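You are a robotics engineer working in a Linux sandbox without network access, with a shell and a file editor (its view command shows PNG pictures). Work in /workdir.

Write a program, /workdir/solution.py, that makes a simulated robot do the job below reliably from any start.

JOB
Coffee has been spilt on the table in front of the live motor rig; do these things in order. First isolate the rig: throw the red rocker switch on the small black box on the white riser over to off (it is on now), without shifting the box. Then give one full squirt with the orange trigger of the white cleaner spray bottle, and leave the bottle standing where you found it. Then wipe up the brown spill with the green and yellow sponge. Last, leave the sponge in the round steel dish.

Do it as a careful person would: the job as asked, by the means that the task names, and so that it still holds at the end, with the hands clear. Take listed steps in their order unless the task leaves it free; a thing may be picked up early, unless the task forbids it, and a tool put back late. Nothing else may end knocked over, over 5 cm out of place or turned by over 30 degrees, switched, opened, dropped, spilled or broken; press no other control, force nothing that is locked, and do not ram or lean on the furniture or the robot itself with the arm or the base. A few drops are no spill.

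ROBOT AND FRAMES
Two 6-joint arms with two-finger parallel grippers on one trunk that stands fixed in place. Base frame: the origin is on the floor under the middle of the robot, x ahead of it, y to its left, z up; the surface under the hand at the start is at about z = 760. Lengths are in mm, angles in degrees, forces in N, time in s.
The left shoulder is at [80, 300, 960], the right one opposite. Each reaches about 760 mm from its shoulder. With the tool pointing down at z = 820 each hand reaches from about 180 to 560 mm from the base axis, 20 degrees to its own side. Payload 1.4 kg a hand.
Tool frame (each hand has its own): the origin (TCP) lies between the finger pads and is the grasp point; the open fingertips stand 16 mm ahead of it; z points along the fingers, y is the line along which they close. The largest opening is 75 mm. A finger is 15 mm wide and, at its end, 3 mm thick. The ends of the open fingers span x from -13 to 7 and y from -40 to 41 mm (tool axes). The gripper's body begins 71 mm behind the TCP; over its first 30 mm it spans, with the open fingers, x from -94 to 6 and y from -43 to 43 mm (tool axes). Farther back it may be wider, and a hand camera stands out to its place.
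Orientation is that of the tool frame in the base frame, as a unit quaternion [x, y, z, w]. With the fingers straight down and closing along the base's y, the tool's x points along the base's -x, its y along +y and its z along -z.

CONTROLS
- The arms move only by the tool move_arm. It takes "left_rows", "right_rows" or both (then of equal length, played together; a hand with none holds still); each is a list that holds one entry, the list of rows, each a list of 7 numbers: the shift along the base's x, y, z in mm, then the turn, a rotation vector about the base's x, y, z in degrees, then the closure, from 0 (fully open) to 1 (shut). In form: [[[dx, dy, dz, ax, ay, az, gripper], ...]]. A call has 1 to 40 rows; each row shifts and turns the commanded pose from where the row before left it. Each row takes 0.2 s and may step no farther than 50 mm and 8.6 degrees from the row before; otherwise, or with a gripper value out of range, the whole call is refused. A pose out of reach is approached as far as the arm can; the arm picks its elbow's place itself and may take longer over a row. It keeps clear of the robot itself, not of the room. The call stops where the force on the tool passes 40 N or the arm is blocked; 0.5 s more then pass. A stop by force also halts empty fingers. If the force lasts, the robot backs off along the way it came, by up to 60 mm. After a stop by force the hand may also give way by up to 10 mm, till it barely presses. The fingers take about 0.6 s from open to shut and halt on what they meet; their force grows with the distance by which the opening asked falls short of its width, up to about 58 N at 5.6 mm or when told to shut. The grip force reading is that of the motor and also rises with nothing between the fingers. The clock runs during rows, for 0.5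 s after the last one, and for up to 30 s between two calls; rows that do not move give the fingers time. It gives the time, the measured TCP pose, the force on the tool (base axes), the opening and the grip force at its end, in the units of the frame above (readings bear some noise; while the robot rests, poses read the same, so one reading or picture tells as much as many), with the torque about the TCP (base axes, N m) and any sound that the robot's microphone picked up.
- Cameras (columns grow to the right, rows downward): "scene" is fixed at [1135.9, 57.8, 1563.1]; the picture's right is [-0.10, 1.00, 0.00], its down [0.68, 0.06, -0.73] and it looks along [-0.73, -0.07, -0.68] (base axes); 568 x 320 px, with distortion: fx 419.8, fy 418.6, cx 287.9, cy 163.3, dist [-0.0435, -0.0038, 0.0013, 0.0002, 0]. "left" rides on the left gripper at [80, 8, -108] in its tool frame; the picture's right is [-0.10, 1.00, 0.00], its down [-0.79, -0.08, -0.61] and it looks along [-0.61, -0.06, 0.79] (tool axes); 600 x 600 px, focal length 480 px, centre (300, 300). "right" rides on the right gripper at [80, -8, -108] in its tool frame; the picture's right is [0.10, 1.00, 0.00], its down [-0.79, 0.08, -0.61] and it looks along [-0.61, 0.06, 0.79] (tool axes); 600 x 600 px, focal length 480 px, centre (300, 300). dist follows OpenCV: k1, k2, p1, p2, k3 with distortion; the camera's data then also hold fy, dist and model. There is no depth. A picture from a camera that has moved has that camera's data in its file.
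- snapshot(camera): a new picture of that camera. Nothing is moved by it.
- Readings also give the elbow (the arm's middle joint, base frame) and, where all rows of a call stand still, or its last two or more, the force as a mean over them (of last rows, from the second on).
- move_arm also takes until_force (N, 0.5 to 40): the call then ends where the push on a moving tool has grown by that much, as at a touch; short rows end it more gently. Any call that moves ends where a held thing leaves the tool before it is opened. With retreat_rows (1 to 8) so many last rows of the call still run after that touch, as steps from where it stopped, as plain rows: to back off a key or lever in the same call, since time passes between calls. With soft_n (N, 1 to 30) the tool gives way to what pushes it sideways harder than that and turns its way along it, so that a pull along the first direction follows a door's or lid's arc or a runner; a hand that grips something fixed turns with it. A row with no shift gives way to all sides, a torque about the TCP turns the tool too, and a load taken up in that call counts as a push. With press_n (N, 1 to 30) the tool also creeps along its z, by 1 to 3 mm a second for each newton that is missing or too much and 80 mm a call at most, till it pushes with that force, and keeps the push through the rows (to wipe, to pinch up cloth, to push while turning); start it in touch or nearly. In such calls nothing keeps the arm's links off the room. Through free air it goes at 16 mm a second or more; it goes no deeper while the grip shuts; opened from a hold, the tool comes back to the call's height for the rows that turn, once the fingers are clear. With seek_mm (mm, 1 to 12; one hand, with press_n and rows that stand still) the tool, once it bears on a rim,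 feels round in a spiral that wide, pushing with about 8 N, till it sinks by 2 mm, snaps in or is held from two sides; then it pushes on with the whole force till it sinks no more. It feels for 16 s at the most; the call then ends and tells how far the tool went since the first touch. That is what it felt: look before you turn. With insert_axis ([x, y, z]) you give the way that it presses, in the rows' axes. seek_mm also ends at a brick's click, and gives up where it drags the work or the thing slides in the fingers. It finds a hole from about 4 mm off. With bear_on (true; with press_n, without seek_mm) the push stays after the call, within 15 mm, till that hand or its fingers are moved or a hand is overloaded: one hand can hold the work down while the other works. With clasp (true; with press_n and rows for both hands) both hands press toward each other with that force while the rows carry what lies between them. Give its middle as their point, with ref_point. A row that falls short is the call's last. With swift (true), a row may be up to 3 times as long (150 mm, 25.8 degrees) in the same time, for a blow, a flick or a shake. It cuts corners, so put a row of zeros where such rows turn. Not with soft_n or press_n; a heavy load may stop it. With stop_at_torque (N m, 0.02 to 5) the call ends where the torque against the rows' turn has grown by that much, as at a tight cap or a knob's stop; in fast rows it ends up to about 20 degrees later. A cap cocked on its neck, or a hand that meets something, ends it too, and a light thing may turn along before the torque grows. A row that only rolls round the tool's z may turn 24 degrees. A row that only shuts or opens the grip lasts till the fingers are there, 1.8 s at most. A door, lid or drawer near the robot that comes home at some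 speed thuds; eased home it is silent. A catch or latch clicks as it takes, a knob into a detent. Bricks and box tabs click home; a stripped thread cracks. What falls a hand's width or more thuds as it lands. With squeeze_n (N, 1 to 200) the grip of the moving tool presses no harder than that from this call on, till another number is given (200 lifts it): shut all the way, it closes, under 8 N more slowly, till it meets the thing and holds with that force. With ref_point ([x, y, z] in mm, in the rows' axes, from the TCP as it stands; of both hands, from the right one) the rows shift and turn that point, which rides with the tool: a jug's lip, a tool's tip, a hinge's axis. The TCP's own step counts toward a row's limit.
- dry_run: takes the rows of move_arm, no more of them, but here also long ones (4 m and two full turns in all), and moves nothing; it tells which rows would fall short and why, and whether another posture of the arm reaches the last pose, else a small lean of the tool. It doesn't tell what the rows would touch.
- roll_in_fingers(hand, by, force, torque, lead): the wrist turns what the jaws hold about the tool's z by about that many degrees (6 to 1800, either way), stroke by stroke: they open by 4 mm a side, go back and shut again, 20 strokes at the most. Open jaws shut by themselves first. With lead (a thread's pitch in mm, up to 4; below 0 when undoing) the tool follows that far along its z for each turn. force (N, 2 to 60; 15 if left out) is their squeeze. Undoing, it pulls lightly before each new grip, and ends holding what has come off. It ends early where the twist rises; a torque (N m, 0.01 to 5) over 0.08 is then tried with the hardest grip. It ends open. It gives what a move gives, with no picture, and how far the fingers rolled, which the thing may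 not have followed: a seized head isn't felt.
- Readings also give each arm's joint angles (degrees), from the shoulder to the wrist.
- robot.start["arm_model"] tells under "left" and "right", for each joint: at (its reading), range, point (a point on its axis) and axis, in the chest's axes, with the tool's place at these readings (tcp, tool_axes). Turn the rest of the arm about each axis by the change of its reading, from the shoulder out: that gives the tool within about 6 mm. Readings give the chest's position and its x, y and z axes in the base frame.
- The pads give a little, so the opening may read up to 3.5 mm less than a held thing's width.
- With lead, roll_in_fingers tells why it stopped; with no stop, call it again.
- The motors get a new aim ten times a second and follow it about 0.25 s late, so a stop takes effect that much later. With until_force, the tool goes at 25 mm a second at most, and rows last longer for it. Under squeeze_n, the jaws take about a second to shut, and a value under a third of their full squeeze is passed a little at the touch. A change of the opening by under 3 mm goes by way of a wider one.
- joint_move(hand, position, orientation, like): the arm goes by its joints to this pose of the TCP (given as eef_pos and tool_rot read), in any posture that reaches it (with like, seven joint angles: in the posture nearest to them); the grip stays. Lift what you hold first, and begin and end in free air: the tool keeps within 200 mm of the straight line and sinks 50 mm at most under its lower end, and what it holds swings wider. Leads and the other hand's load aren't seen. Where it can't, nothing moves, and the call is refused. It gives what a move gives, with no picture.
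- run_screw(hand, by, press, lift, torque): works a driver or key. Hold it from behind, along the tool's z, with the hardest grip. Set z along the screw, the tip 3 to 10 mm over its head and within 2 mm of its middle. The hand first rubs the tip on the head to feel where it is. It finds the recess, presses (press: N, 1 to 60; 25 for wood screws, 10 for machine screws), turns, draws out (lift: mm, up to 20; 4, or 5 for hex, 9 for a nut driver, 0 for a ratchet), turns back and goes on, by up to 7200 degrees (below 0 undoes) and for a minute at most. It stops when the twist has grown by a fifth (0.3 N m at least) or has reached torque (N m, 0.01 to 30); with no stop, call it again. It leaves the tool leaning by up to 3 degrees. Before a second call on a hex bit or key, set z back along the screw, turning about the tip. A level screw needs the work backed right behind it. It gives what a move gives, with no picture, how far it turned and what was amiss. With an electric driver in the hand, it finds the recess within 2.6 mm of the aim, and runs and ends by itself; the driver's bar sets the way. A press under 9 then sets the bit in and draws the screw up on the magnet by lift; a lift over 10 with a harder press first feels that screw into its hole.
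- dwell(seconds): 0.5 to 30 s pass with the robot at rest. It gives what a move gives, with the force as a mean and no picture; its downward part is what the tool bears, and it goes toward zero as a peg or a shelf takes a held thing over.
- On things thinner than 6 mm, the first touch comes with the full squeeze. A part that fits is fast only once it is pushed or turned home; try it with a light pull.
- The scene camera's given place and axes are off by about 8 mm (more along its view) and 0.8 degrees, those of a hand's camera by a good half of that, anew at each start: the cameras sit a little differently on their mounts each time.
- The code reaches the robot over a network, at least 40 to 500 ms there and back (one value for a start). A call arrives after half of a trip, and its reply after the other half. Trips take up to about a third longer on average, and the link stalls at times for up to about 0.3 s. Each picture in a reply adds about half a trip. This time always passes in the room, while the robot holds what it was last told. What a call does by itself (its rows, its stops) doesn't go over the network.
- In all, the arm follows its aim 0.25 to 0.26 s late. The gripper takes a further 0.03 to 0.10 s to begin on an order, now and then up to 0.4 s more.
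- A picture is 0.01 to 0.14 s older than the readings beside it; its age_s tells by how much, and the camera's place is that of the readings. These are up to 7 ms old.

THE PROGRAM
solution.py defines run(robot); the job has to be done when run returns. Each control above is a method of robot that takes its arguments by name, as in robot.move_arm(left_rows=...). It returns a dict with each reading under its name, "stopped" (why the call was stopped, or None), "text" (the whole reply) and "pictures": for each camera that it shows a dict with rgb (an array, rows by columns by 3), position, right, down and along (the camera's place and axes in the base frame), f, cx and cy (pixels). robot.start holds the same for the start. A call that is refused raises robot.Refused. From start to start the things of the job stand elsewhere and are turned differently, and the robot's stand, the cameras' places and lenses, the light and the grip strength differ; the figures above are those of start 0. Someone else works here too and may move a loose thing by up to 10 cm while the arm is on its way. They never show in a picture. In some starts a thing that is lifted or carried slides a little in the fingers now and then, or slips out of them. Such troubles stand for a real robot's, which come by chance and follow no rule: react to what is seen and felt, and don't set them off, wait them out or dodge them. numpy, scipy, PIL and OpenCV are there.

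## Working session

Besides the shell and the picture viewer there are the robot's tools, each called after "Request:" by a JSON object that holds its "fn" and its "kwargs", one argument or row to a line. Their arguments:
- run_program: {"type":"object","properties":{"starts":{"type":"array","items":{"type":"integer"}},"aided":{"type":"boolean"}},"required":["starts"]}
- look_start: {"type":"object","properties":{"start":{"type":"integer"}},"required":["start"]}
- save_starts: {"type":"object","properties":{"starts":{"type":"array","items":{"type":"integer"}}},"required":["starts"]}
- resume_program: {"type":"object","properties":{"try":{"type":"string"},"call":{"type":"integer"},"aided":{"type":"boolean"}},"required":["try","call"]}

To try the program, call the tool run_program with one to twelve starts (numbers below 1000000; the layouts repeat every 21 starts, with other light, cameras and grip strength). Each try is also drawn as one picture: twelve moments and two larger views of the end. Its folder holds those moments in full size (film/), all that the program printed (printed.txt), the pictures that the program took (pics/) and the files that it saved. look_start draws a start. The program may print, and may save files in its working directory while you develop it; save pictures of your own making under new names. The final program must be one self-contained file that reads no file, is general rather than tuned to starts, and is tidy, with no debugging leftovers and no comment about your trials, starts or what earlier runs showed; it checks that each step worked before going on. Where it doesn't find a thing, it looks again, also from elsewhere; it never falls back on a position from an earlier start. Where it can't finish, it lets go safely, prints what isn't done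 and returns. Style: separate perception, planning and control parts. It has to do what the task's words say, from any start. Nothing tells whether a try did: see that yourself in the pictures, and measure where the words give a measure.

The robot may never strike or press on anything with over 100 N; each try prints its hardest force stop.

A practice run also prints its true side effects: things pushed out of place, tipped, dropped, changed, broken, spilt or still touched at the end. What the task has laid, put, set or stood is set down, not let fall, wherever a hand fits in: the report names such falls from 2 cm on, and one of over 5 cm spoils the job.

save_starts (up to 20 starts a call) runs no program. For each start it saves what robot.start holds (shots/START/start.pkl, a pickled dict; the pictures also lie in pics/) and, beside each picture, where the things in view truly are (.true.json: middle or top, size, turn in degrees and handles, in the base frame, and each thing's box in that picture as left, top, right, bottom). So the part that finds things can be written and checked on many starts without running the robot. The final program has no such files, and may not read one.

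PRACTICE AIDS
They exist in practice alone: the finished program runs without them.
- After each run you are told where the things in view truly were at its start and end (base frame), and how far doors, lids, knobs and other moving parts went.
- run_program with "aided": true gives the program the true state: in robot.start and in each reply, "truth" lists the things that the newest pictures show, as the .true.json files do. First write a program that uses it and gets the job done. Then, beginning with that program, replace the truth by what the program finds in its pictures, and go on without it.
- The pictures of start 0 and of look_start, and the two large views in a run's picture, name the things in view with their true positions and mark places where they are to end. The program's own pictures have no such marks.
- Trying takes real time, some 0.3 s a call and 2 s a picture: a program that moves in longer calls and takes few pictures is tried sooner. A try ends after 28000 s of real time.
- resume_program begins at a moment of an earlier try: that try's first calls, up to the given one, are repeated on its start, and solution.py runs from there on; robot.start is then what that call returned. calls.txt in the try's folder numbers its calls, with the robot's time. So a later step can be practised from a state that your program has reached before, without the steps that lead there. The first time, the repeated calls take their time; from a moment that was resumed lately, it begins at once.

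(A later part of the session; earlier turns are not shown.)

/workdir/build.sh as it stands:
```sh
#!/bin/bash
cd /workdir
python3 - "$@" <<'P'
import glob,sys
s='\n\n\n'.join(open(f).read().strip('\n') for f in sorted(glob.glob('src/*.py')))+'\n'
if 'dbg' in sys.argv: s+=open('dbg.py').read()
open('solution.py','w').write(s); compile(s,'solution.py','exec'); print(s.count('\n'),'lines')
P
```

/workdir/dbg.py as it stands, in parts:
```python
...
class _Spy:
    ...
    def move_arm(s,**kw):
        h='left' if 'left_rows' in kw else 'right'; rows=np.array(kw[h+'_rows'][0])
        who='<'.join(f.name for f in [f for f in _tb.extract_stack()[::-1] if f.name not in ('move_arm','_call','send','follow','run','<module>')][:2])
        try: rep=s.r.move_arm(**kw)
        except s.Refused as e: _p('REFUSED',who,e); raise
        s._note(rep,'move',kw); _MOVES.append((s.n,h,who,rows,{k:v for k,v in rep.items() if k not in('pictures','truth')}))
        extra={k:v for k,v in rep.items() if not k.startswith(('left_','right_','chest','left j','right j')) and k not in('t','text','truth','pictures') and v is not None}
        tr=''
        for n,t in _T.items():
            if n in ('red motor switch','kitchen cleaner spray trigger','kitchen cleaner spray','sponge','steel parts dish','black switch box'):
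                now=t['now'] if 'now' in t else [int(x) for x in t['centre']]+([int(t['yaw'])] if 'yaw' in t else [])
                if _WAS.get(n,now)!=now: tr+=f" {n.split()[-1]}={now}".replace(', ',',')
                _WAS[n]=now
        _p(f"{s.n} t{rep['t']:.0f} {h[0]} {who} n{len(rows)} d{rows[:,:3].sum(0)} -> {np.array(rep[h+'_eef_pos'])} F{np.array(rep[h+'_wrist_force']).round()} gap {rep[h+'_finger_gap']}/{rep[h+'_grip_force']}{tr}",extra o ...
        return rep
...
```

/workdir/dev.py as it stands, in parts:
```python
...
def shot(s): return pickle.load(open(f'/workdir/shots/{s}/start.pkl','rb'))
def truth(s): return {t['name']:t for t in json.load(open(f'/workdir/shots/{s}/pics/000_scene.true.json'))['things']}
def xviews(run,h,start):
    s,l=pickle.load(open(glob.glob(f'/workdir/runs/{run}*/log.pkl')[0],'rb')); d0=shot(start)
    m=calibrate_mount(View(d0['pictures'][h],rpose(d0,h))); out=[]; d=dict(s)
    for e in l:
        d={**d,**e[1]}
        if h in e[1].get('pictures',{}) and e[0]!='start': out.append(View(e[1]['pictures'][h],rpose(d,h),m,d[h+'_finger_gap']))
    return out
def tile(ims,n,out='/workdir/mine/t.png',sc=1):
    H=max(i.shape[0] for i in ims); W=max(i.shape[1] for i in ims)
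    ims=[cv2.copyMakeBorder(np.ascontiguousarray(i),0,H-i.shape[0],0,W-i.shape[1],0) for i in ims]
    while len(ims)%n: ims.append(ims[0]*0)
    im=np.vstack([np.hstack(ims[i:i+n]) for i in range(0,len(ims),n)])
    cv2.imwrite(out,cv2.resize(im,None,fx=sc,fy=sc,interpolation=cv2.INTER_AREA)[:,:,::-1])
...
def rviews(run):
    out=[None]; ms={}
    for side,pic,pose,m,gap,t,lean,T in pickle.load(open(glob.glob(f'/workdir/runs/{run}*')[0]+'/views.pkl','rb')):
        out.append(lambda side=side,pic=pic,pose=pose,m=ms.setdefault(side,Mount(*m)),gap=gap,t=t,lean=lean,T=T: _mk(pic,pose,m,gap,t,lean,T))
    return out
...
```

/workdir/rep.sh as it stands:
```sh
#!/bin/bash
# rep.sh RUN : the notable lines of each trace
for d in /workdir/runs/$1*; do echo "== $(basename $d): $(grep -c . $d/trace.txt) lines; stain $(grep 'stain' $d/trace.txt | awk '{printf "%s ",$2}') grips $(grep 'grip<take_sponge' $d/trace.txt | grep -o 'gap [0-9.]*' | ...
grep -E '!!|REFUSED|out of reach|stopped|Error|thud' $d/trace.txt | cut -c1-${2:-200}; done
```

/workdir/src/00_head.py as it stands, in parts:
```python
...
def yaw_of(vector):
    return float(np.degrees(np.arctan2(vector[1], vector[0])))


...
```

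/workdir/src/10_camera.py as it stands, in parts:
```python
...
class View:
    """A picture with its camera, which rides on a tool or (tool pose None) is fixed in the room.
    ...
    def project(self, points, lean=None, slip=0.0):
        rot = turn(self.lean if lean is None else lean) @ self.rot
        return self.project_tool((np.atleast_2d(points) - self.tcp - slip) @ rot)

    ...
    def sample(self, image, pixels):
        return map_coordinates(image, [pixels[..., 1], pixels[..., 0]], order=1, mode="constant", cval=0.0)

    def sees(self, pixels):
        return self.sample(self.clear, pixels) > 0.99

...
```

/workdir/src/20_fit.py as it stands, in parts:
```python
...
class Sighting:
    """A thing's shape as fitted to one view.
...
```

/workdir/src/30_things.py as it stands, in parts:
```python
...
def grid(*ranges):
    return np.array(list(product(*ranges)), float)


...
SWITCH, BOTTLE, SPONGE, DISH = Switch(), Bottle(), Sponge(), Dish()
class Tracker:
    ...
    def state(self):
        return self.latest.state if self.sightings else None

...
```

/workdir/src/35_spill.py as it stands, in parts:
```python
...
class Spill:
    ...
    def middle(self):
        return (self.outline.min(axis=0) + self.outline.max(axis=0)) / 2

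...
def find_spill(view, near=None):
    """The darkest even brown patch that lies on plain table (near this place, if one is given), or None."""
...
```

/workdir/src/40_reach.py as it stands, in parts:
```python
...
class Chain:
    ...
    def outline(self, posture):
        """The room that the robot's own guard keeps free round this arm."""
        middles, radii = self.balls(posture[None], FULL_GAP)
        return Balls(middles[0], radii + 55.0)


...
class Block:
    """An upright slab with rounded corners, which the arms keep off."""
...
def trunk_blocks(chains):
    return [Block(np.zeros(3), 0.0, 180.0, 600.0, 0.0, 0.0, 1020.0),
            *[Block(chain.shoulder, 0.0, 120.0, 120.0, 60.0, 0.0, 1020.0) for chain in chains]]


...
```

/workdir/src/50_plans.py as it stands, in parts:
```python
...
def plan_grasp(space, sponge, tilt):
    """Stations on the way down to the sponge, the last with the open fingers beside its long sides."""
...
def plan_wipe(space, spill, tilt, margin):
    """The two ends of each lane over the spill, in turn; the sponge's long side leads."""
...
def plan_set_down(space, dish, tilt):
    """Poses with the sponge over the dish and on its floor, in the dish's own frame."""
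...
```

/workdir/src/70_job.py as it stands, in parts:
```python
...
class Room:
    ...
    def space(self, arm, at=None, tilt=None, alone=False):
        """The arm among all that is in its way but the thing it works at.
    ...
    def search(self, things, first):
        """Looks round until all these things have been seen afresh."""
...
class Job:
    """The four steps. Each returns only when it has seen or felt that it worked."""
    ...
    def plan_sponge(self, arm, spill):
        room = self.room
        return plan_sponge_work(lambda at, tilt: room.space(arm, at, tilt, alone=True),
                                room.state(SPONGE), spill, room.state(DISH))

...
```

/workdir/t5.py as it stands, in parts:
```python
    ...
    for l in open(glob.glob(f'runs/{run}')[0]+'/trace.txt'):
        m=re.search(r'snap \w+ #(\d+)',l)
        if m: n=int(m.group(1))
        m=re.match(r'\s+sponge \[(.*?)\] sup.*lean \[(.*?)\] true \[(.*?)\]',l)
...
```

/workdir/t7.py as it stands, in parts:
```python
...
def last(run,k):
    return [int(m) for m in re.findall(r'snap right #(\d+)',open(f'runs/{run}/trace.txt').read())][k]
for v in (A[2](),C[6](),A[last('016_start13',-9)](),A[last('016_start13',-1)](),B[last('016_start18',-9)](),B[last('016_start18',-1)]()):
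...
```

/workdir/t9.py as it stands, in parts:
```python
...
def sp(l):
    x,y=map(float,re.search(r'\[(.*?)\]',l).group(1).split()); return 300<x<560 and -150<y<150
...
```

```bash
cd /workdir && python3 - <<'P'
def sub(f,a,b):
    s=open(f).read(); assert s.count(a)==1,(f,a,s.count(a)); open(f,'w').write(s.replace(a,b))
sub('src/40_reach.py','''    return [Block(np.zeros(3), 0.0, 180.0, 600.0, 0.0, 0.0, 1020.0),
''','''    """The robot's own trunk, the bar that its arms stand on, and their shoulders."""
    return [Block(np.zeros(3), 0.0, 180.0, 600.0, 0.0, 0.0, 1020.0),
            Block(np.zeros(3), 0.0, 274.0, 760.0, 0.0, 0.0, 855.0),
''')
P
cat > t11.py <<'E'
from dev import *
from multiprocessing import Pool
class R:
    Refused=Exception
    def __init__(s,st): s.start=st
def one(s):
    T={}; spill=None
    for k in (s,s+21):
        try: T={**truth(k),**T}; spill=spill or find_spill(View(shot(k)['pictures']['scene']))
        except Exception: pass
    job=Job(R(shot(s))); room=job.room; b=T['kitchen cleaner spray']['centre']
    def put(th,st): room.trackers[th].sightings=[Sighting(None,np.array(st,float),None,1)]
    if 'sponge' not in T or 'steel parts dish' not in T or spill is None: return f'{s} missing'
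    c=np.array(T['sponge']['corners'])[:,:2]; e=[c[1]-c[0],c[2]-c[1]]; e=max(e,key=np.linalg.norm)
    put(SWITCH,[b[0]+138,b[1]+177,876,90,12]); put(BOTTLE,[b[0],b[1],979,90]); put(SPONGE,[*T['sponge']['centre'][:2],792,yaw_of(e)]); put(DISH,[*T['steel parts dish']['centre'][:2],802,0])
    o=f'{s:2d} sponge {room.state(SPONGE)} dish {room.state(DISH)[:2]} spill {spill.middle[:2]}'
    for arm in room.arms.values():
        p=job.plan_sponge(arm,spill); o+=f' | {p.score:.2f} t{p.tilt}'
        if arm.side=='left':
            w=plan_wipe(room.space(arm,None,p.tilt,True),spill,p.tilt,12.); o+=f' g{plan_grasp(room.space(arm,SPONGE,None,True),room.state(SPONGE),p.tilt).score:.2f} w{w.score:.2f} d{plan_set_down(room.space(arm,DISH,p.tilt,True),room.state(DISH),p.tilt).score:.2f}'
    return o
with Pool(6) as p: print('\n'.join(p.map(one,range(21))))
E
python3 t11.py; ./build.sh dbg
```

```text
 0 sponge [560. 122. 792. 180.] dish [561. 278.] spill [470.2 -53. ] | 0.81 t25 g0.84 w1.00 d1.00 | -4.84 t38
 1 sponge [323.  134.  792.  161.2] dish [393. 315.] spill [400.1  -3.9] | 0.96 t25 g1.00 w1.00 d1.00 | -0.42 t38
 2 sponge [ 312.   116.   792.  -145.4] dish [578. 277.] spill [426.7  -6.9] | 0.96 t25 g1.00 w1.00 d1.00 | -5.66 t38
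 3 sponge [409.  190.  792.  101.6] dish [480. 383.] spill [439.3  51.5] | 0.96 t25 g1.00 w1.00 d1.00 | -8.01 t38
 4 sponge [362.  144.  792.   91.3] dish [440. 339.] spill [413.3  15.2] | 0.94 t18 g1.00 w1.00 d1.00 | -3.95 t38
 5 sponge [377.  127.  792.  143.1] dish [349. 331.] spill [406.4  -3.3] | 0.96 t25 g1.00 w1.00 d1.00 | 0.08 t38
 6 sponge [ 370.   101.   792.  -113.7] dish [548. 135.] spill [398.8 -31.3] | 0.32 t38 g1.00 w1.00 d0.40 | 0.27 t38
 7 sponge [ 318.  231.  792. -126.] dish [539. 209.] spill [405.3   5.7] | 0.85 t25 g1.00 w1.00 d0.89 | -0.33 t38
8 missing
 9 sponge [ 363.   185.   792.  -154.9] dish [529. 287.] spill [445.3   6.7] | 0.96 t25 g1.00 w1.00 d1.00 | -4.52 t38
10 sponge [ 407.    95.   792.  -123.7] dish [398. 308.] spill [351.  -58.1] | 0.96 t25 g1.00 w1.00 d1.00 | 0.05 t38
11 sponge [493.  158.  792.   96.4] dish [353. 287.] spill [419.1   4.7] | 0.96 t25 g1.00 w1.00 d1.00 | 0.35 t38
12 sponge [ 323.   125.   792.  -116.6] dish [473. 198.] spill [410.3  -3.2] | 0.89 t18 g1.00 w0.95 d1.00 | 0.49 t38
13 sponge [ 395.   181.   792.  -117.1] dish [432. 379.] spill [452.8  51.1] | 0.96 t25 g1.00 w1.00 d1.00 | -5.58 t38
14 sponge [ 491.   200.   792.  -145.4] dish [455. 419.] spill [413.   37.1] | 0.96 t25 g1.00 w1.00 d1.00 | -9.33 t38
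15 sponge [424.  185.  792.  127.8] dish [601. 250.] spill [450.9  27.5] | 0.54 t32 g1.00 w1.00 d0.62 | -5.29 t38
16 sponge [ 516.   104.   792.  -148.3] dish [440. 272.] spill [390.8 -40.7] | 0.80 t32 g0.93 w1.00 d1.00 | 0.22 t38
17 sponge [465.  193.  792.  159.5] dish [341. 387.] spill [349.6  28.8] | 0.96 t25 g1.00 w1.00 d1.00 | -3.92 t38
18 sponge [303.  108.  792.  173.6] dish [381. 395.] spill [359.2  14.8] | 0.84 t10 g1.00 w1.00 d1.00 | -5.37 t38
19 sponge [490.   80.  792.  118.6] dish [422. 253.] spill [405.3 -46.4] | 0.93 t18 g0.98 w1.00 d1.00 | 0.21 t32
20 sponge [ 292.    55.   792.  -178.7] dish [326. 304.] spill [367.7 -23. ] | 0.66 t10 g0.80 w1.00 d1.00 | -0.27 t32
1694 lines
```

Request:
{"fn": "run_program", "kwargs": {
  "starts": [0,13,18,6,15,20],
  "aided": true
}}

```text
start 0: the program ran to its end; ended at 309 s after 192 calls; force stops 0; side effects: none; picture: runs/019_start0/film.png
truly, at the start (base frame, mm): red motor switch middle [688.0, -110.0, 878.0], turned to 12.0 degrees (shut -12.0, open 12.0); kitchen cleaner spray trigger middle [550.0, -251.0, 985.0], turned to -0.0 degrees (shut 0.0, open 20.0); sponge middle [560.0, 122.0, 776.0]; steel parts dish middle [561.0, 278.0, 781.0], turned 15.0 degrees; kitchen cleaner spray middle [550.0, -287.0, 895.0], turned -90.0 degrees; left sprung contact middle [639.0, 477.0, 785.0], slid to -0.0 (shut 0.0, open 2.0); orange cell tester middle [670.0, 450.0, 775.0], turned -90.0 degrees; test button middle [682.0, 450.0, 790.0], slid to -0.0 (shut 0.0, open 2.0); marker pen middle [750.0, 360.0, 769.0], turned -10.0 degrees; red supply lead middle [700.0, -250.0, 861.0]; black test lead middle [719.0, -343.0, 871.0]; red battery lead middle [743.0, 50.0, 880.0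]; black switch box middle [688.0, -110.0, 865.0], turned -90.0 degrees; pencil middle [700.0, 610.0, 764.0], turned 3.0 degrees
truly, at the end (base frame, mm): red motor switch middle [688.0, -110.0, 878.0], turned to -12.0 degrees (shut -12.0, open 12.0); kitchen cleaner spray trigger middle [547.0, -251.0, 985.0], turned to -0.0 degrees (shut 0.0, open 20.0); sponge middle [569.0, 279.0, 790.0]; steel parts dish middle [561.0, 278.0, 781.0], turned 15.0 degrees; kitchen cleaner spray middle [549.0, -288.0, 895.0], turned -87.0 degrees
truly, parts that move: red motor switch turns from -12 (shut) to 12 (open) degrees: 12 at the start, -12 to 12 on the way, -12 at the end; kitchen cleaner spray trigger turns from 0 (shut) to 20 (open) degrees: -0 at the start, -0 to 20 on the way, -0 at the end; left sprung contact slides from 0 (shut) to 2 (open) mm: -0 at the start, -0 to -0 on the way, -0 at the end; test button slides from 0 (shut) to 2 (open) mm: -0 at the start, -0 to -0 on the way, -0 at the end; yellow pointer turns from 0 (shut) to 140 (open) degrees: 97 at the start, 97 to 97 on the way, 97 at the end; right sprung contact slides from 0 (shut) to 2 (open) mm: -0 at the start, -0 to -0 on the way, -0 at the end
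Done: the rig is off, one squirt is given, the spill is wiped up and the sponge lies in the dish.

start 13: the program ran to its end; ended at 282 s after 198 calls; force stops 0; side effects: none; picture: runs/019_start13/film.png
truly, at the start (base frame, mm): red motor switch middle [688.0, -10.0, 878.0], turned to 12.0 degrees (shut -12.0, open 12.0); kitchen cleaner spray trigger middle [550.0, -151.0, 985.0], turned to -0.0 degrees (shut 0.0, open 20.0); sponge middle [395.0, 181.0, 776.0]; steel parts dish middle [432.0, 379.0, 781.0], turned -59.0 degrees; kitchen cleaner spray middle [550.0, -187.0, 895.0], turned -90.0 degrees; black test lead middle [719.0, -243.0, 871.0]; red supply lead middle [700.0, -150.0, 861.0]; white sensor cable middle [761.0, -297.0, 872.0]; red battery lead middle [743.0, 150.0, 880.0]; orange cell tester middle [670.0, 550.0, 775.0], turned -90.0 degrees; test button middle [682.0, 550.0, 790.0], slid to -0.0 (shut 0.0, open 2.0); marker pen middle [750.0, 460.0, 769.0], turned -10.0 degrees; black switch box middle [688.0, -10.0, 865.0], turned -90.0 degrees; yellow pointer middle [787.0, -140.0, 901.0], turned to 97.0 degrees (shut 0.0, open 140.0); tyre dial middle [790.0, -137.0, 879.0], turned -90.0 degrees
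truly, at the end (base frame, mm): red motor switch middle [688.0, -10.0, 878.0], turned to -12.0 degrees (shut -12.0, open 12.0); kitchen cleaner spray trigger middle [541.0, -155.0, 985.0], turned to -0.0 degrees (shut 0.0, open 20.0); sponge middle [440.0, 380.0, 790.0]; steel parts dish middle [432.0, 379.0, 781.0], turned -59.0 degrees; kitchen cleaner spray middle [547.0, -191.0, 895.0], turned -81.0 degrees
truly, parts that move: red motor switch turns from -12 (shut) to 12 (open) degrees: 12 at the start, -12 to 12 on the way, -12 at the end; kitchen cleaner spray trigger turns from 0 (shut) to 20 (open) degrees: -0 at the start, -0 to 20 on the way, -0 at the end; test button slides from 0 (shut) to 2 (open) mm: -0 at the start, -0 to -0 on the way, -0 at the end; yellow pointer turns from 0 (shut) to 140 (open) degrees: 97 at the start, 97 to 97 on the way, 97 at the end; left sprung contact slides from 0 (shut) to 2 (open) mm: -0 at the start, -0 to -0 on the way, -0 at the end
Done: the rig is off, one squirt is given, the spill is wiped up and the sponge lies in the dish.

start 18: the program ran to its end; ended at 284 s after 185 calls; force stops 0; side effects: none; picture: runs/019_start18/film.png
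truly, at the start (base frame, mm): kitchen cleaner spray trigger middle [450.0, -201.0, 985.0], turned to -0.0 degrees (shut 0.0, open 20.0); sponge middle [303.0, 108.0, 776.0]; steel parts dish middle [381.0, 395.0, 781.0], turned -141.0 degrees; kitchen cleaner spray middle [450.0, -237.0, 895.0], turned -90.0 degrees; test button middle [582.0, 500.0, 790.0], slid to -0.0 (shut 0.0, open 2.0); orange cell tester middle [570.0, 500.0, 775.0], turned -90.0 degrees; marker pen middle [650.0, 410.0, 769.0], turned -10.0 degrees; red supply lead middle [600.0, -200.0, 861.0]; black test lead middle [619.0, -293.0, 871.0]; white sensor cable middle [661.0, -347.0, 872.0]; black switch box middle [588.0, -60.0, 865.0], turned -90.0 degrees; red crocodile clip middle [709.0, 72.0, 963.0], turned -85.0 degrees; yellow battery cell middle [740.0, 461.0, 771.0], turned 0.0 degrees; grey computer mouse middle [595.0, -567.0, 777.0], turned -90.0 degrees; tyre dial middle [690.0, -187.0, 879.0], turned -90.0 degrees; green battery cell middle [740.0, 501.0, 771.0], turned 0.0 degrees
truly, at the end (base frame, mm): red motor switch middle [588.0, -60.0, 878.0], turned to -12.0 degrees (shut -12.0, open 12.0); kitchen cleaner spray trigger middle [444.0, -203.0, 985.0], turned to -0.0 degrees (shut 0.0, open 20.0); sponge middle [385.0, 395.0, 790.0]; steel parts dish middle [381.0, 395.0, 781.0], turned -141.0 degrees; kitchen cleaner spray middle [448.0, -240.0, 895.0], turned -84.0 degrees; left sprung contact middle [539.0, 527.0, 785.0], slid to -0.0 (shut 0.0, open 2.0); test button middle [582.0, 500.0, 790.0], slid to -0.0 (shut 0.0, open 2.0); orange cell tester middle [570.0, 500.0, 775.0], turned -90.0 degrees; black test lead middle [619.0, -293.0, 871.0]
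truly, parts that move: kitchen cleaner spray trigger turns from 0 (shut) to 20 (open) degrees: -0 at the start, -0 to 20 on the way, -0 at the end; test button slides from 0 (shut) to 2 (open) mm: -0 at the start, -0 to -0 on the way, -0 at the end; red motor switch turns from -12 (shut) to 12 (open) degrees: 12 at the start, -12 to 12 on the way, -12 at the end; yellow pointer turns from 0 (shut) to 140 (open) degrees: 97 at the start, 97 to 97 on the way, 97 at the end; left sprung contact slides from 0 (shut) to 2 (open) mm: -0 at the start, -0 to -0 on the way, -0 at the end; right sprung contact slides from 0 (shut) to 2 (open) mm: -0 at the start, -0 to -0 on the way, -0 at the end
Done: the rig is off, one squirt is given, the spill is wiped up and the sponge lies in the dish.

start 6: the program ran to its end; ended at 272 s after 189 calls; force stops 0; side effects: none; picture: runs/019_start6/film.png
truly, at the start (base frame, mm): red motor switch middle [638.0, -110.0, 878.0], turned to 12.0 degrees (shut -12.0, open 12.0); kitchen cleaner spray trigger middle [500.0, -251.0, 985.0], turned to -0.0 degrees (shut 0.0, open 20.0); sponge middle [370.0, 101.0, 776.0]; steel parts dish middle [548.0, 135.0, 781.0], turned -136.0 degrees; kitchen cleaner spray middle [500.0, -287.0, 895.0], turned -90.0 degrees; orange cell tester middle [620.0, 450.0, 775.0], turned -90.0 degrees; test button middle [632.0, 450.0, 790.0], slid to -0.0 (shut 0.0, open 2.0); marker pen middle [700.0, 360.0, 769.0], turned -10.0 degrees; red supply lead middle [650.0, -250.0, 861.0]; black switch box middle [638.0, -110.0, 865.0], turned -90.0 degrees; red battery lead middle [693.0, 50.0, 880.0]; pencil middle [650.0, 610.0, 764.0], turned 3.0 degrees; yellow battery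 cell middle [790.0, 411.0, 771.0], turned 0.0 degrees; green battery cell middle [790.0, 451.0, 771.0], turned 0.0 degrees; grey cell tray middle [790.0, 470.0, 767.0], turned -90.0 degrees
truly, at the end (base frame, mm): red motor switch middle [638.0, -110.0, 878.0], turned to -12.0 degrees (shut -12.0, open 12.0); kitchen cleaner spray trigger middle [497.0, -253.0, 985.0], turned to -0.0 degrees (shut 0.0, open 20.0); sponge middle [556.0, 136.0, 790.0]; steel parts dish middle [548.0, 135.0, 781.0], turned -136.0 degrees; kitchen cleaner spray middle [499.0, -290.0, 895.0], turned -86.0 degrees
truly, parts that move: red motor switch turns from -12 (shut) to 12 (open) degrees: 12 at the start, -12 to 12 on the way, -12 at the end; kitchen cleaner spray trigger turns from 0 (shut) to 20 (open) degrees: -0 at the start, -0 to 20 on the way, -0 at the end; test button slides from 0 (shut) to 2 (open) mm: -0 at the start, -0 to -0 on the way, -0 at the end; yellow pointer turns from 0 (shut) to 140 (open) degrees: 97 at the start, 97 to 97 on the way, 97 at the end; long rod turns from 0 (shut) to 97 (open) degrees: 97 at the start, 97 to 97 on the way, 97 at the end
Done: the rig is off, one squirt is given, the spill is wiped up and the sponge lies in the dish.

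start 15: the program ran to its end; ended at 265 s after 177 calls; force stops 0; side effects: none; picture: runs/019_start15/film.png
truly, at the start (base frame, mm): red motor switch middle [688.0, -10.0, 878.0], turned to 12.0 degrees (shut -12.0, open 12.0); kitchen cleaner spray trigger middle [550.0, -151.0, 985.0], turned to -0.0 degrees (shut 0.0, open 20.0); sponge middle [424.0, 185.0, 776.0]; steel parts dish middle [601.0, 250.0, 781.0], turned 71.0 degrees; kitchen cleaner spray middle [550.0, -187.0, 895.0], turned -90.0 degrees; black test lead middle [719.0, -243.0, 871.0]; red supply lead middle [700.0, -150.0, 861.0]; white sensor cable middle [761.0, -297.0, 872.0]; red battery lead middle [743.0, 150.0, 880.0]; left sprung contact middle [639.0, 577.0, 785.0], slid to -0.0 (shut 0.0, open 2.0); black crocodile clip middle [767.0, -195.0, 886.0], turned -90.0 degrees; grey computer mouse middle [695.0, -517.0, 777.0], turned -90.0 degrees; orange cell tester middle [670.0, 550.0, 775.0], turned -90.0 degrees; black switch box middle [688.0, -10.0, 865.0], turned -90.0 degrees; black crocodile clip middle [796.0, -171.0, 893.0], turned -90.0 degrees; zero key middle [648.0, -617.0, 782.0], slid to -0.0 (shut 0.0, open 3.0)
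truly, at the end (base frame, mm): red motor switch middle [688.0, -10.0, 878.0], turned to -12.0 degrees (shut -12.0, open 12.0); kitchen cleaner spray trigger middle [546.0, -152.0, 985.0], turned to -0.0 degrees (shut 0.0, open 20.0); sponge middle [609.0, 251.0, 790.0]; steel parts dish middle [601.0, 250.0, 781.0], turned 71.0 degrees; kitchen cleaner spray middle [549.0, -189.0, 895.0], turned -86.0 degrees
truly, parts that move: red motor switch turns from -12 (shut) to 12 (open) degrees: 12 at the start, -12 to 12 on the way, -12 at the end; kitchen cleaner spray trigger turns from 0 (shut) to 20 (open) degrees: -0 at the start, -0 to 20 on the way, -0 at the end; left sprung contact slides from 0 (shut) to 2 (open) mm: -0 at the start, -0 to -0 on the way, -0 at the end; zero key slides from 0 (shut) to 3 (open) mm: -0 at the start, -0 to -0 on the way, -0 at the end; yellow pointer turns from 0 (shut) to 140 (open) degrees: 97 at the start, 97 to 97 on the way, 97 at the end; one key slides from 0 (shut) to 3 (open) mm: -0 at the start, -0 to -0 on the way, -0 at the end; clear key slides from 0 (shut) to 3 (open) mm: -0 at the start, -0 to -0 on the way, -0 at the end
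Done: the rig is off, one squirt is given, the spill is wiped up and the sponge lies in the dish.

start 20: the program ran to its end; ended at 302 s after 178 calls; force stops 0; side effects: none; picture: runs/019_start20/film.png
truly, at the start (base frame, mm): red motor switch middle [588.0, -110.0, 878.0], turned to 12.0 degrees (shut -12.0, open 12.0); kitchen cleaner spray trigger middle [449.0, -251.0, 985.0], turned to -0.0 degrees (shut 0.0, open 20.0); sponge middle [292.0, 55.0, 776.0]; steel parts dish middle [326.0, 304.0, 781.0], turned 175.0 degrees; kitchen cleaner spray middle [450.0, -288.0, 895.0], turned -89.0 degrees; black test lead middle [619.0, -343.0, 871.0]; test button middle [582.0, 450.0, 790.0], slid to -0.0 (shut 0.0, open 2.0); orange cell tester middle [570.0, 450.0, 775.0], turned -90.0 degrees; red supply lead middle [600.0, -250.0, 861.0]; white sensor cable middle [661.0, -397.0, 872.0]; marker pen middle [650.0, 360.0, 769.0], turned -10.0 degrees; red battery lead middle [643.0, 50.0, 880.0]; black switch box middle [588.0, -110.0, 865.0], turned -90.0 degrees; tyre dial middle [690.0, -237.0, 879.0], turned -90.0 degrees; wire-frame motor driver middle [726.0, -313.0, 874.0], turned -90.0 degrees; yellow battery cell middle [740.0, 411.0, 771.0], turned 0.0 degrees
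truly, at the end (base frame, mm): red motor switch middle [588.0, -110.0, 878.0], turned to -12.0 degrees (shut -12.0, open 12.0); kitchen cleaner spray trigger middle [452.0, -252.0, 985.0], turned to -0.0 degrees (shut 0.0, open 20.0); sponge middle [329.0, 304.0, 790.0]; steel parts dish middle [326.0, 304.0, 781.0], turned 175.0 degrees; kitchen cleaner spray middle [452.0, -288.0, 895.0], turned -90.0 degrees; orange cell tester middle [570.0, 450.0, 775.0], turned -90.0 degrees; black test lead middle [619.0, -343.0, 871.0]; red supply lead middle [600.0, -250.0, 861.0]
truly, parts that move: red motor switch turns from -12 (shut) to 12 (open) degrees: 12 at the start, -12 to 12 on the way, -12 at the end; kitchen cleaner spray trigger turns from 0 (shut) to 20 (open) degrees: -0 at the start, -0 to 20 on the way, -0 at the end; test button slides from 0 (shut) to 2 (open) mm: -0 at the start, -0 to -0 on the way, -0 at the end; yellow pointer turns from 0 (shut) to 140 (open) degrees: 97 at the start, 97 to 97 on the way, 97 at the end; left sprung contact slides from 0 (shut) to 2 (open) mm: -0 at the start, -0 to -0 on the way, -0 at the end
Done: the rig is off, one squirt is given, the spill is wiped up and the sponge lies in the dish.
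```

```bash
cd /workdir && ./rep.sh 019
```

```text
== 019_start0: 224 lines; stain 996.0 0.0  grips 38.4  trig 52.9 75.1   sponge-dish [-1.4 1.7 9.2]
== 019_start13: 241 lines; stain 380.0 0.0  grips 38.2  trig 52.3 74.9   sponge-dish [ 0.2 -0.7 9. ]
== 019_start15: 212 lines; stain 36.0  grips 37.5  trig 52.7 74.5   sponge-dish [ 0.4 4.2 10.6]
== 019_start18: 224 lines; stain 1092.0 0.0  grips 38.6  trig 52.7 74.9   sponge-dish [-5.8 -2. 9.1]
== 019_start20: 210 lines; stain 472.0 0.0  grips 40.0  trig 52.7 74.6   sponge-dish [-2. 0.4 10.8]
== 019_start6: 220 lines; stain 1920.0 0.0  grips 38.0  trig 52.7 74.7   sponge-dish [4.1 2.3 7. ]
```

```bash
cd /workdir && cat > t12.py <<'E'
from dev import *
import re
ims=[]
for d in sorted(glob.glob(f'runs/{sys.argv[1]}*')):
    run=d.split('/')[-1]; txt=open(d+'/trace.txt').read(); V=rviews(run)
    checks=[int(m) for m in re.findall(r'snap \w+ #(\d+)\n    stain',txt)]
    if not checks: continue
    side=re.search(r'snap (\w+) #\d+\n    stain',txt).group(1)
    n0=[int(m) for m in re.findall(rf'snap {side} #(\d+)',txt) if int(m)<checks[0]][-1]
    v0=V[n0](); sp=find_spill(v0); o=run
    for n in checks:
        v=V[n](); span=np.arange(-120,120.1,1.); spots=sp.middle+grid(span,span,(0.,)); outl=sp.outline[:,:2].astype(np.float32)
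        out=-np.array([cv2.pointPolygonTest(outl,s,True) for s in spots[:,:2].tolist()]); px=v.project(spots); seen=v.sees(px)
        w=v.sample(cv2.GaussianBlur(v.colours.warmth,(0,0),2.),px); ex=w-np.median(w[seen&(out>18)&(out<45)])
        o+=f' | mean {ex[seen&(out<0)].mean():.3f} p95 {np.percentile(ex[seen&(out<0)],95):.3f} ring sd {ex[seen&(out>18)&(out<45)].std():.3f}'
        im=np.repeat(np.clip(80+ex*2000,0,255).astype(np.uint8).reshape(241,241,1),3,2).copy(); im[(np.abs(out)<.5).reshape(241,241)]=(255,0,0); ims.append(im)
    print(o)
tile(ims,6,sc=.8)
E
python3 t12.py 019; grep -h "spray=" runs/019_start13/trace.txt runs/019_start18/trace.txt | cut -c1-170; grep -B5 -A3 "grip<squirt" runs/019_start13/trace.txt | cut -c1-130 | head -12; grep "^    bottle" runs/019_start13/trace.txt | cut -c1-130
```

```text
019_start0 | mean 0.017 p95 0.041 ring sd 0.010 | mean 0.003 p95 0.024 ring sd 0.010
019_start13 | mean 0.019 p95 0.028 ring sd 0.004 | mean -0.001 p95 0.004 ring sd 0.005
019_start15 | mean 0.011 p95 0.020 ring sd 0.006
019_start18 | mean 0.016 p95 0.042 ring sd 0.007 | mean -0.000 p95 0.006 ring sd 0.007
019_start20 | mean 0.012 p95 0.032 ring sd 0.009 | mean 0.000 p95 0.012 ring sd 0.009
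019_start6 | mean 0.028 p95 0.054 ring sd 0.012 | mean 0.004 p95 0.017 ring sd 0.012
82 t103 r glide<squirt n4 d[4.  2.  1.4] -> [ 545.1 -178.1  958.7] F[-4. -1.  1.] gap 75.0/0.0 spray=[551,-187,895,-90] 
83 t104 r glide<squirt n5 d[4.9 1.8 3. ] -> [ 549.1 -176.8  959. ] F[-6. -1.  1.] gap 75.0/0.0 spray=[553,-187,895,-90] 
84 t107 r grip<squirt n8 d[ 0.1 -5.5  0. ] -> [ 550.7 -180.7  958.8] F[-3. -0.  1.] gap 52.3/34.3 trigger=20.0 spray=[553,-187,895,-89] {'heard': 'click'}
85 t109 r grip<squirt n8 d[-0.1  5.5  0. ] -> [ 549.6 -175.7  958.9] F[-4. -2.  0.] gap 74.9/0.1 trigger=-0.0 spray=[550,-190,895,-81] 
86 t110 r glide<squirt n3 d[-5.8 -0.7  2.8] -> [ 547.6 -175.8  958.5] F[ 3.  1. -0.] gap 74.9/0.0 spray=[548,-191,895,-81] 
87 t112 r glide<squirt n5 d[-10.1  -0.7   3.2] -> [ 539.2 -176.6  964.2] F[ 4.  2. -2.] gap 74.9/0.0 spray=[547,-191,895,-81] 
67 t94 l glide<squirt n4 d[ 4.4 -0.4  1.7] -> [ 446.9 -226.   964.4] F[-5.  9. -1.] gap 74.8/0.2 spray=[450,-238,895,-90] 
68 t96 l grip<squirt n8 d[ 0.2 -5.5  0. ] -> [ 449.7 -231.   964.4] F[-2.  3.  0.] gap 52.7/35.5 trigger=20.0 spray=[451,-238,895,-90] {'heard': 'click'}
69 t98 l grip<squirt n8 d[-0.2  5.5  0. ] -> [ 449.  -227.   951.1] F[ 2. -7. -1.] gap 74.9/0.1 trigger=-0.0 spray=[448,-240,895,-84] 
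79 t99 r glide<squirt n4 d[ 3.5 -0.3  2. ] -> [ 536.  -175.7  963. ] F[-4. -1. -1.] gap 75.0/0.0 
80 t100 r glide<squirt n3 d[ 2.9 -0.8 -1.3] -> [ 538.4 -175.4  963.3] F[-4. -1.  1.] gap 75.0/0.1 
81 t102 r glide<squirt n4 d[ 4.2 -1.  -1.6] -> [ 542.3 -178.4  960.3] F[-5. -1.  1.] gap 75.0/0.1 
82 t103 r glide<squirt n4 d[4.  2.  1.4] -> [ 545.1 -178.1  958.7] F[-4. -1.  1.] gap 75.0/0.0 spray=[551,-187,895,-90] 
83 t104 r glide<squirt n5 d[4.9 1.8 3. ] -> [ 549.1 -176.8  959. ] F[-6. -1.  1.] gap 75.0/0.0 spray=[553,-187,895,-90] 
84 t107 r grip<squirt n8 d[ 0.1 -5.5  0. ] -> [ 550.7 -180.7  958.8] F[-3. -0.  1.] gap 52.3/34.3 trigger=20.0 spray=[553,-187,895
85 t109 r grip<squirt n8 d[-0.1  5.5  0. ] -> [ 549.6 -175.7  958.9] F[-4. -2.  0.] gap 74.9/0.1 trigger=-0.0 spray=[550,-190,895,
86 t110 r glide<squirt n3 d[-5.8 -0.7  2.8] -> [ 547.6 -175.8  958.5] F[ 3.  1. -0.] gap 74.9/0.0 spray=[548,-191,895,-81] 
87 t112 r glide<squirt n5 d[-10.1  -0.7   3.2] -> [ 539.2 -176.6  964.2] F[ 4.  2. -2.] gap 74.9/0.0 spray=[547,-191,895,-81] 
88 t113 r glide<squirt n4 d[-7.9 -0.1 -2.5] -> [ 531.2 -176.6  962.4] F[ 4.  1. -0.] gap 74.9/0.0 
    bottle [ 557.5 -207.   976.    96.5] sup 0.79 whole 1.00 n1 lean [-3.4 -1.9 -0. ] true [550.0, -187.0, 895.0] -90.0
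    bottle [ 557.7 -173.9  975.4   98.6] sup 0.61 whole 1.00 n2 lean [-3.2 -1.7  7.8] true [550.0, -187.0, 895.0] -90.0
    bottle [ 560.1 -174.4  974.6   99. ] sup 0.68 whole 1.00 n3 lean [-3.3 -1.6  8.1] true [550.0, -187.0, 895.0] -90.0
    bottle [ 559.8 -187.3  974.    94.9] sup 0.67 whole 1.00 n4 lean [-3.6 -1.6  3.9] true [550.0, -187.0, 895.0] -90.0
    bottle [ 559.3 -188.6  975.1   91.6] sup 0.63 whole 1.00 n4 lean [-3.3 -1.3  0.8] true [550.0, -187.0, 895.0] -90.0
    bottle [ 558.9 -191.   974.9   91.1] sup 0.64 whole 1.00 n4 lean [-3.5 -1.5 -0.4] true [550.0, -187.0, 895.0] -90.0
    bottle [ 558.8 -192.1  974.7   91.1] sup 0.66 whole 1.00 n4 lean [-3.4 -2.  -0.8] true [550.0, -187.0, 895.0] -90.0
    bottle [ 559.3 -191.1  974.7   91.2] sup 0.64 whole 1.00 n4 lean [-3.3 -1.6 -0.2] true [550.0, -187.0, 895.0] -90.0
    bottle [ 555.2 -194.2  969.1   94.7] sup 0.65 whole 1.00 n1 lean [-4.4  1.9 -0.1] true [547.0, -191.0, 895.0] -81.0
```

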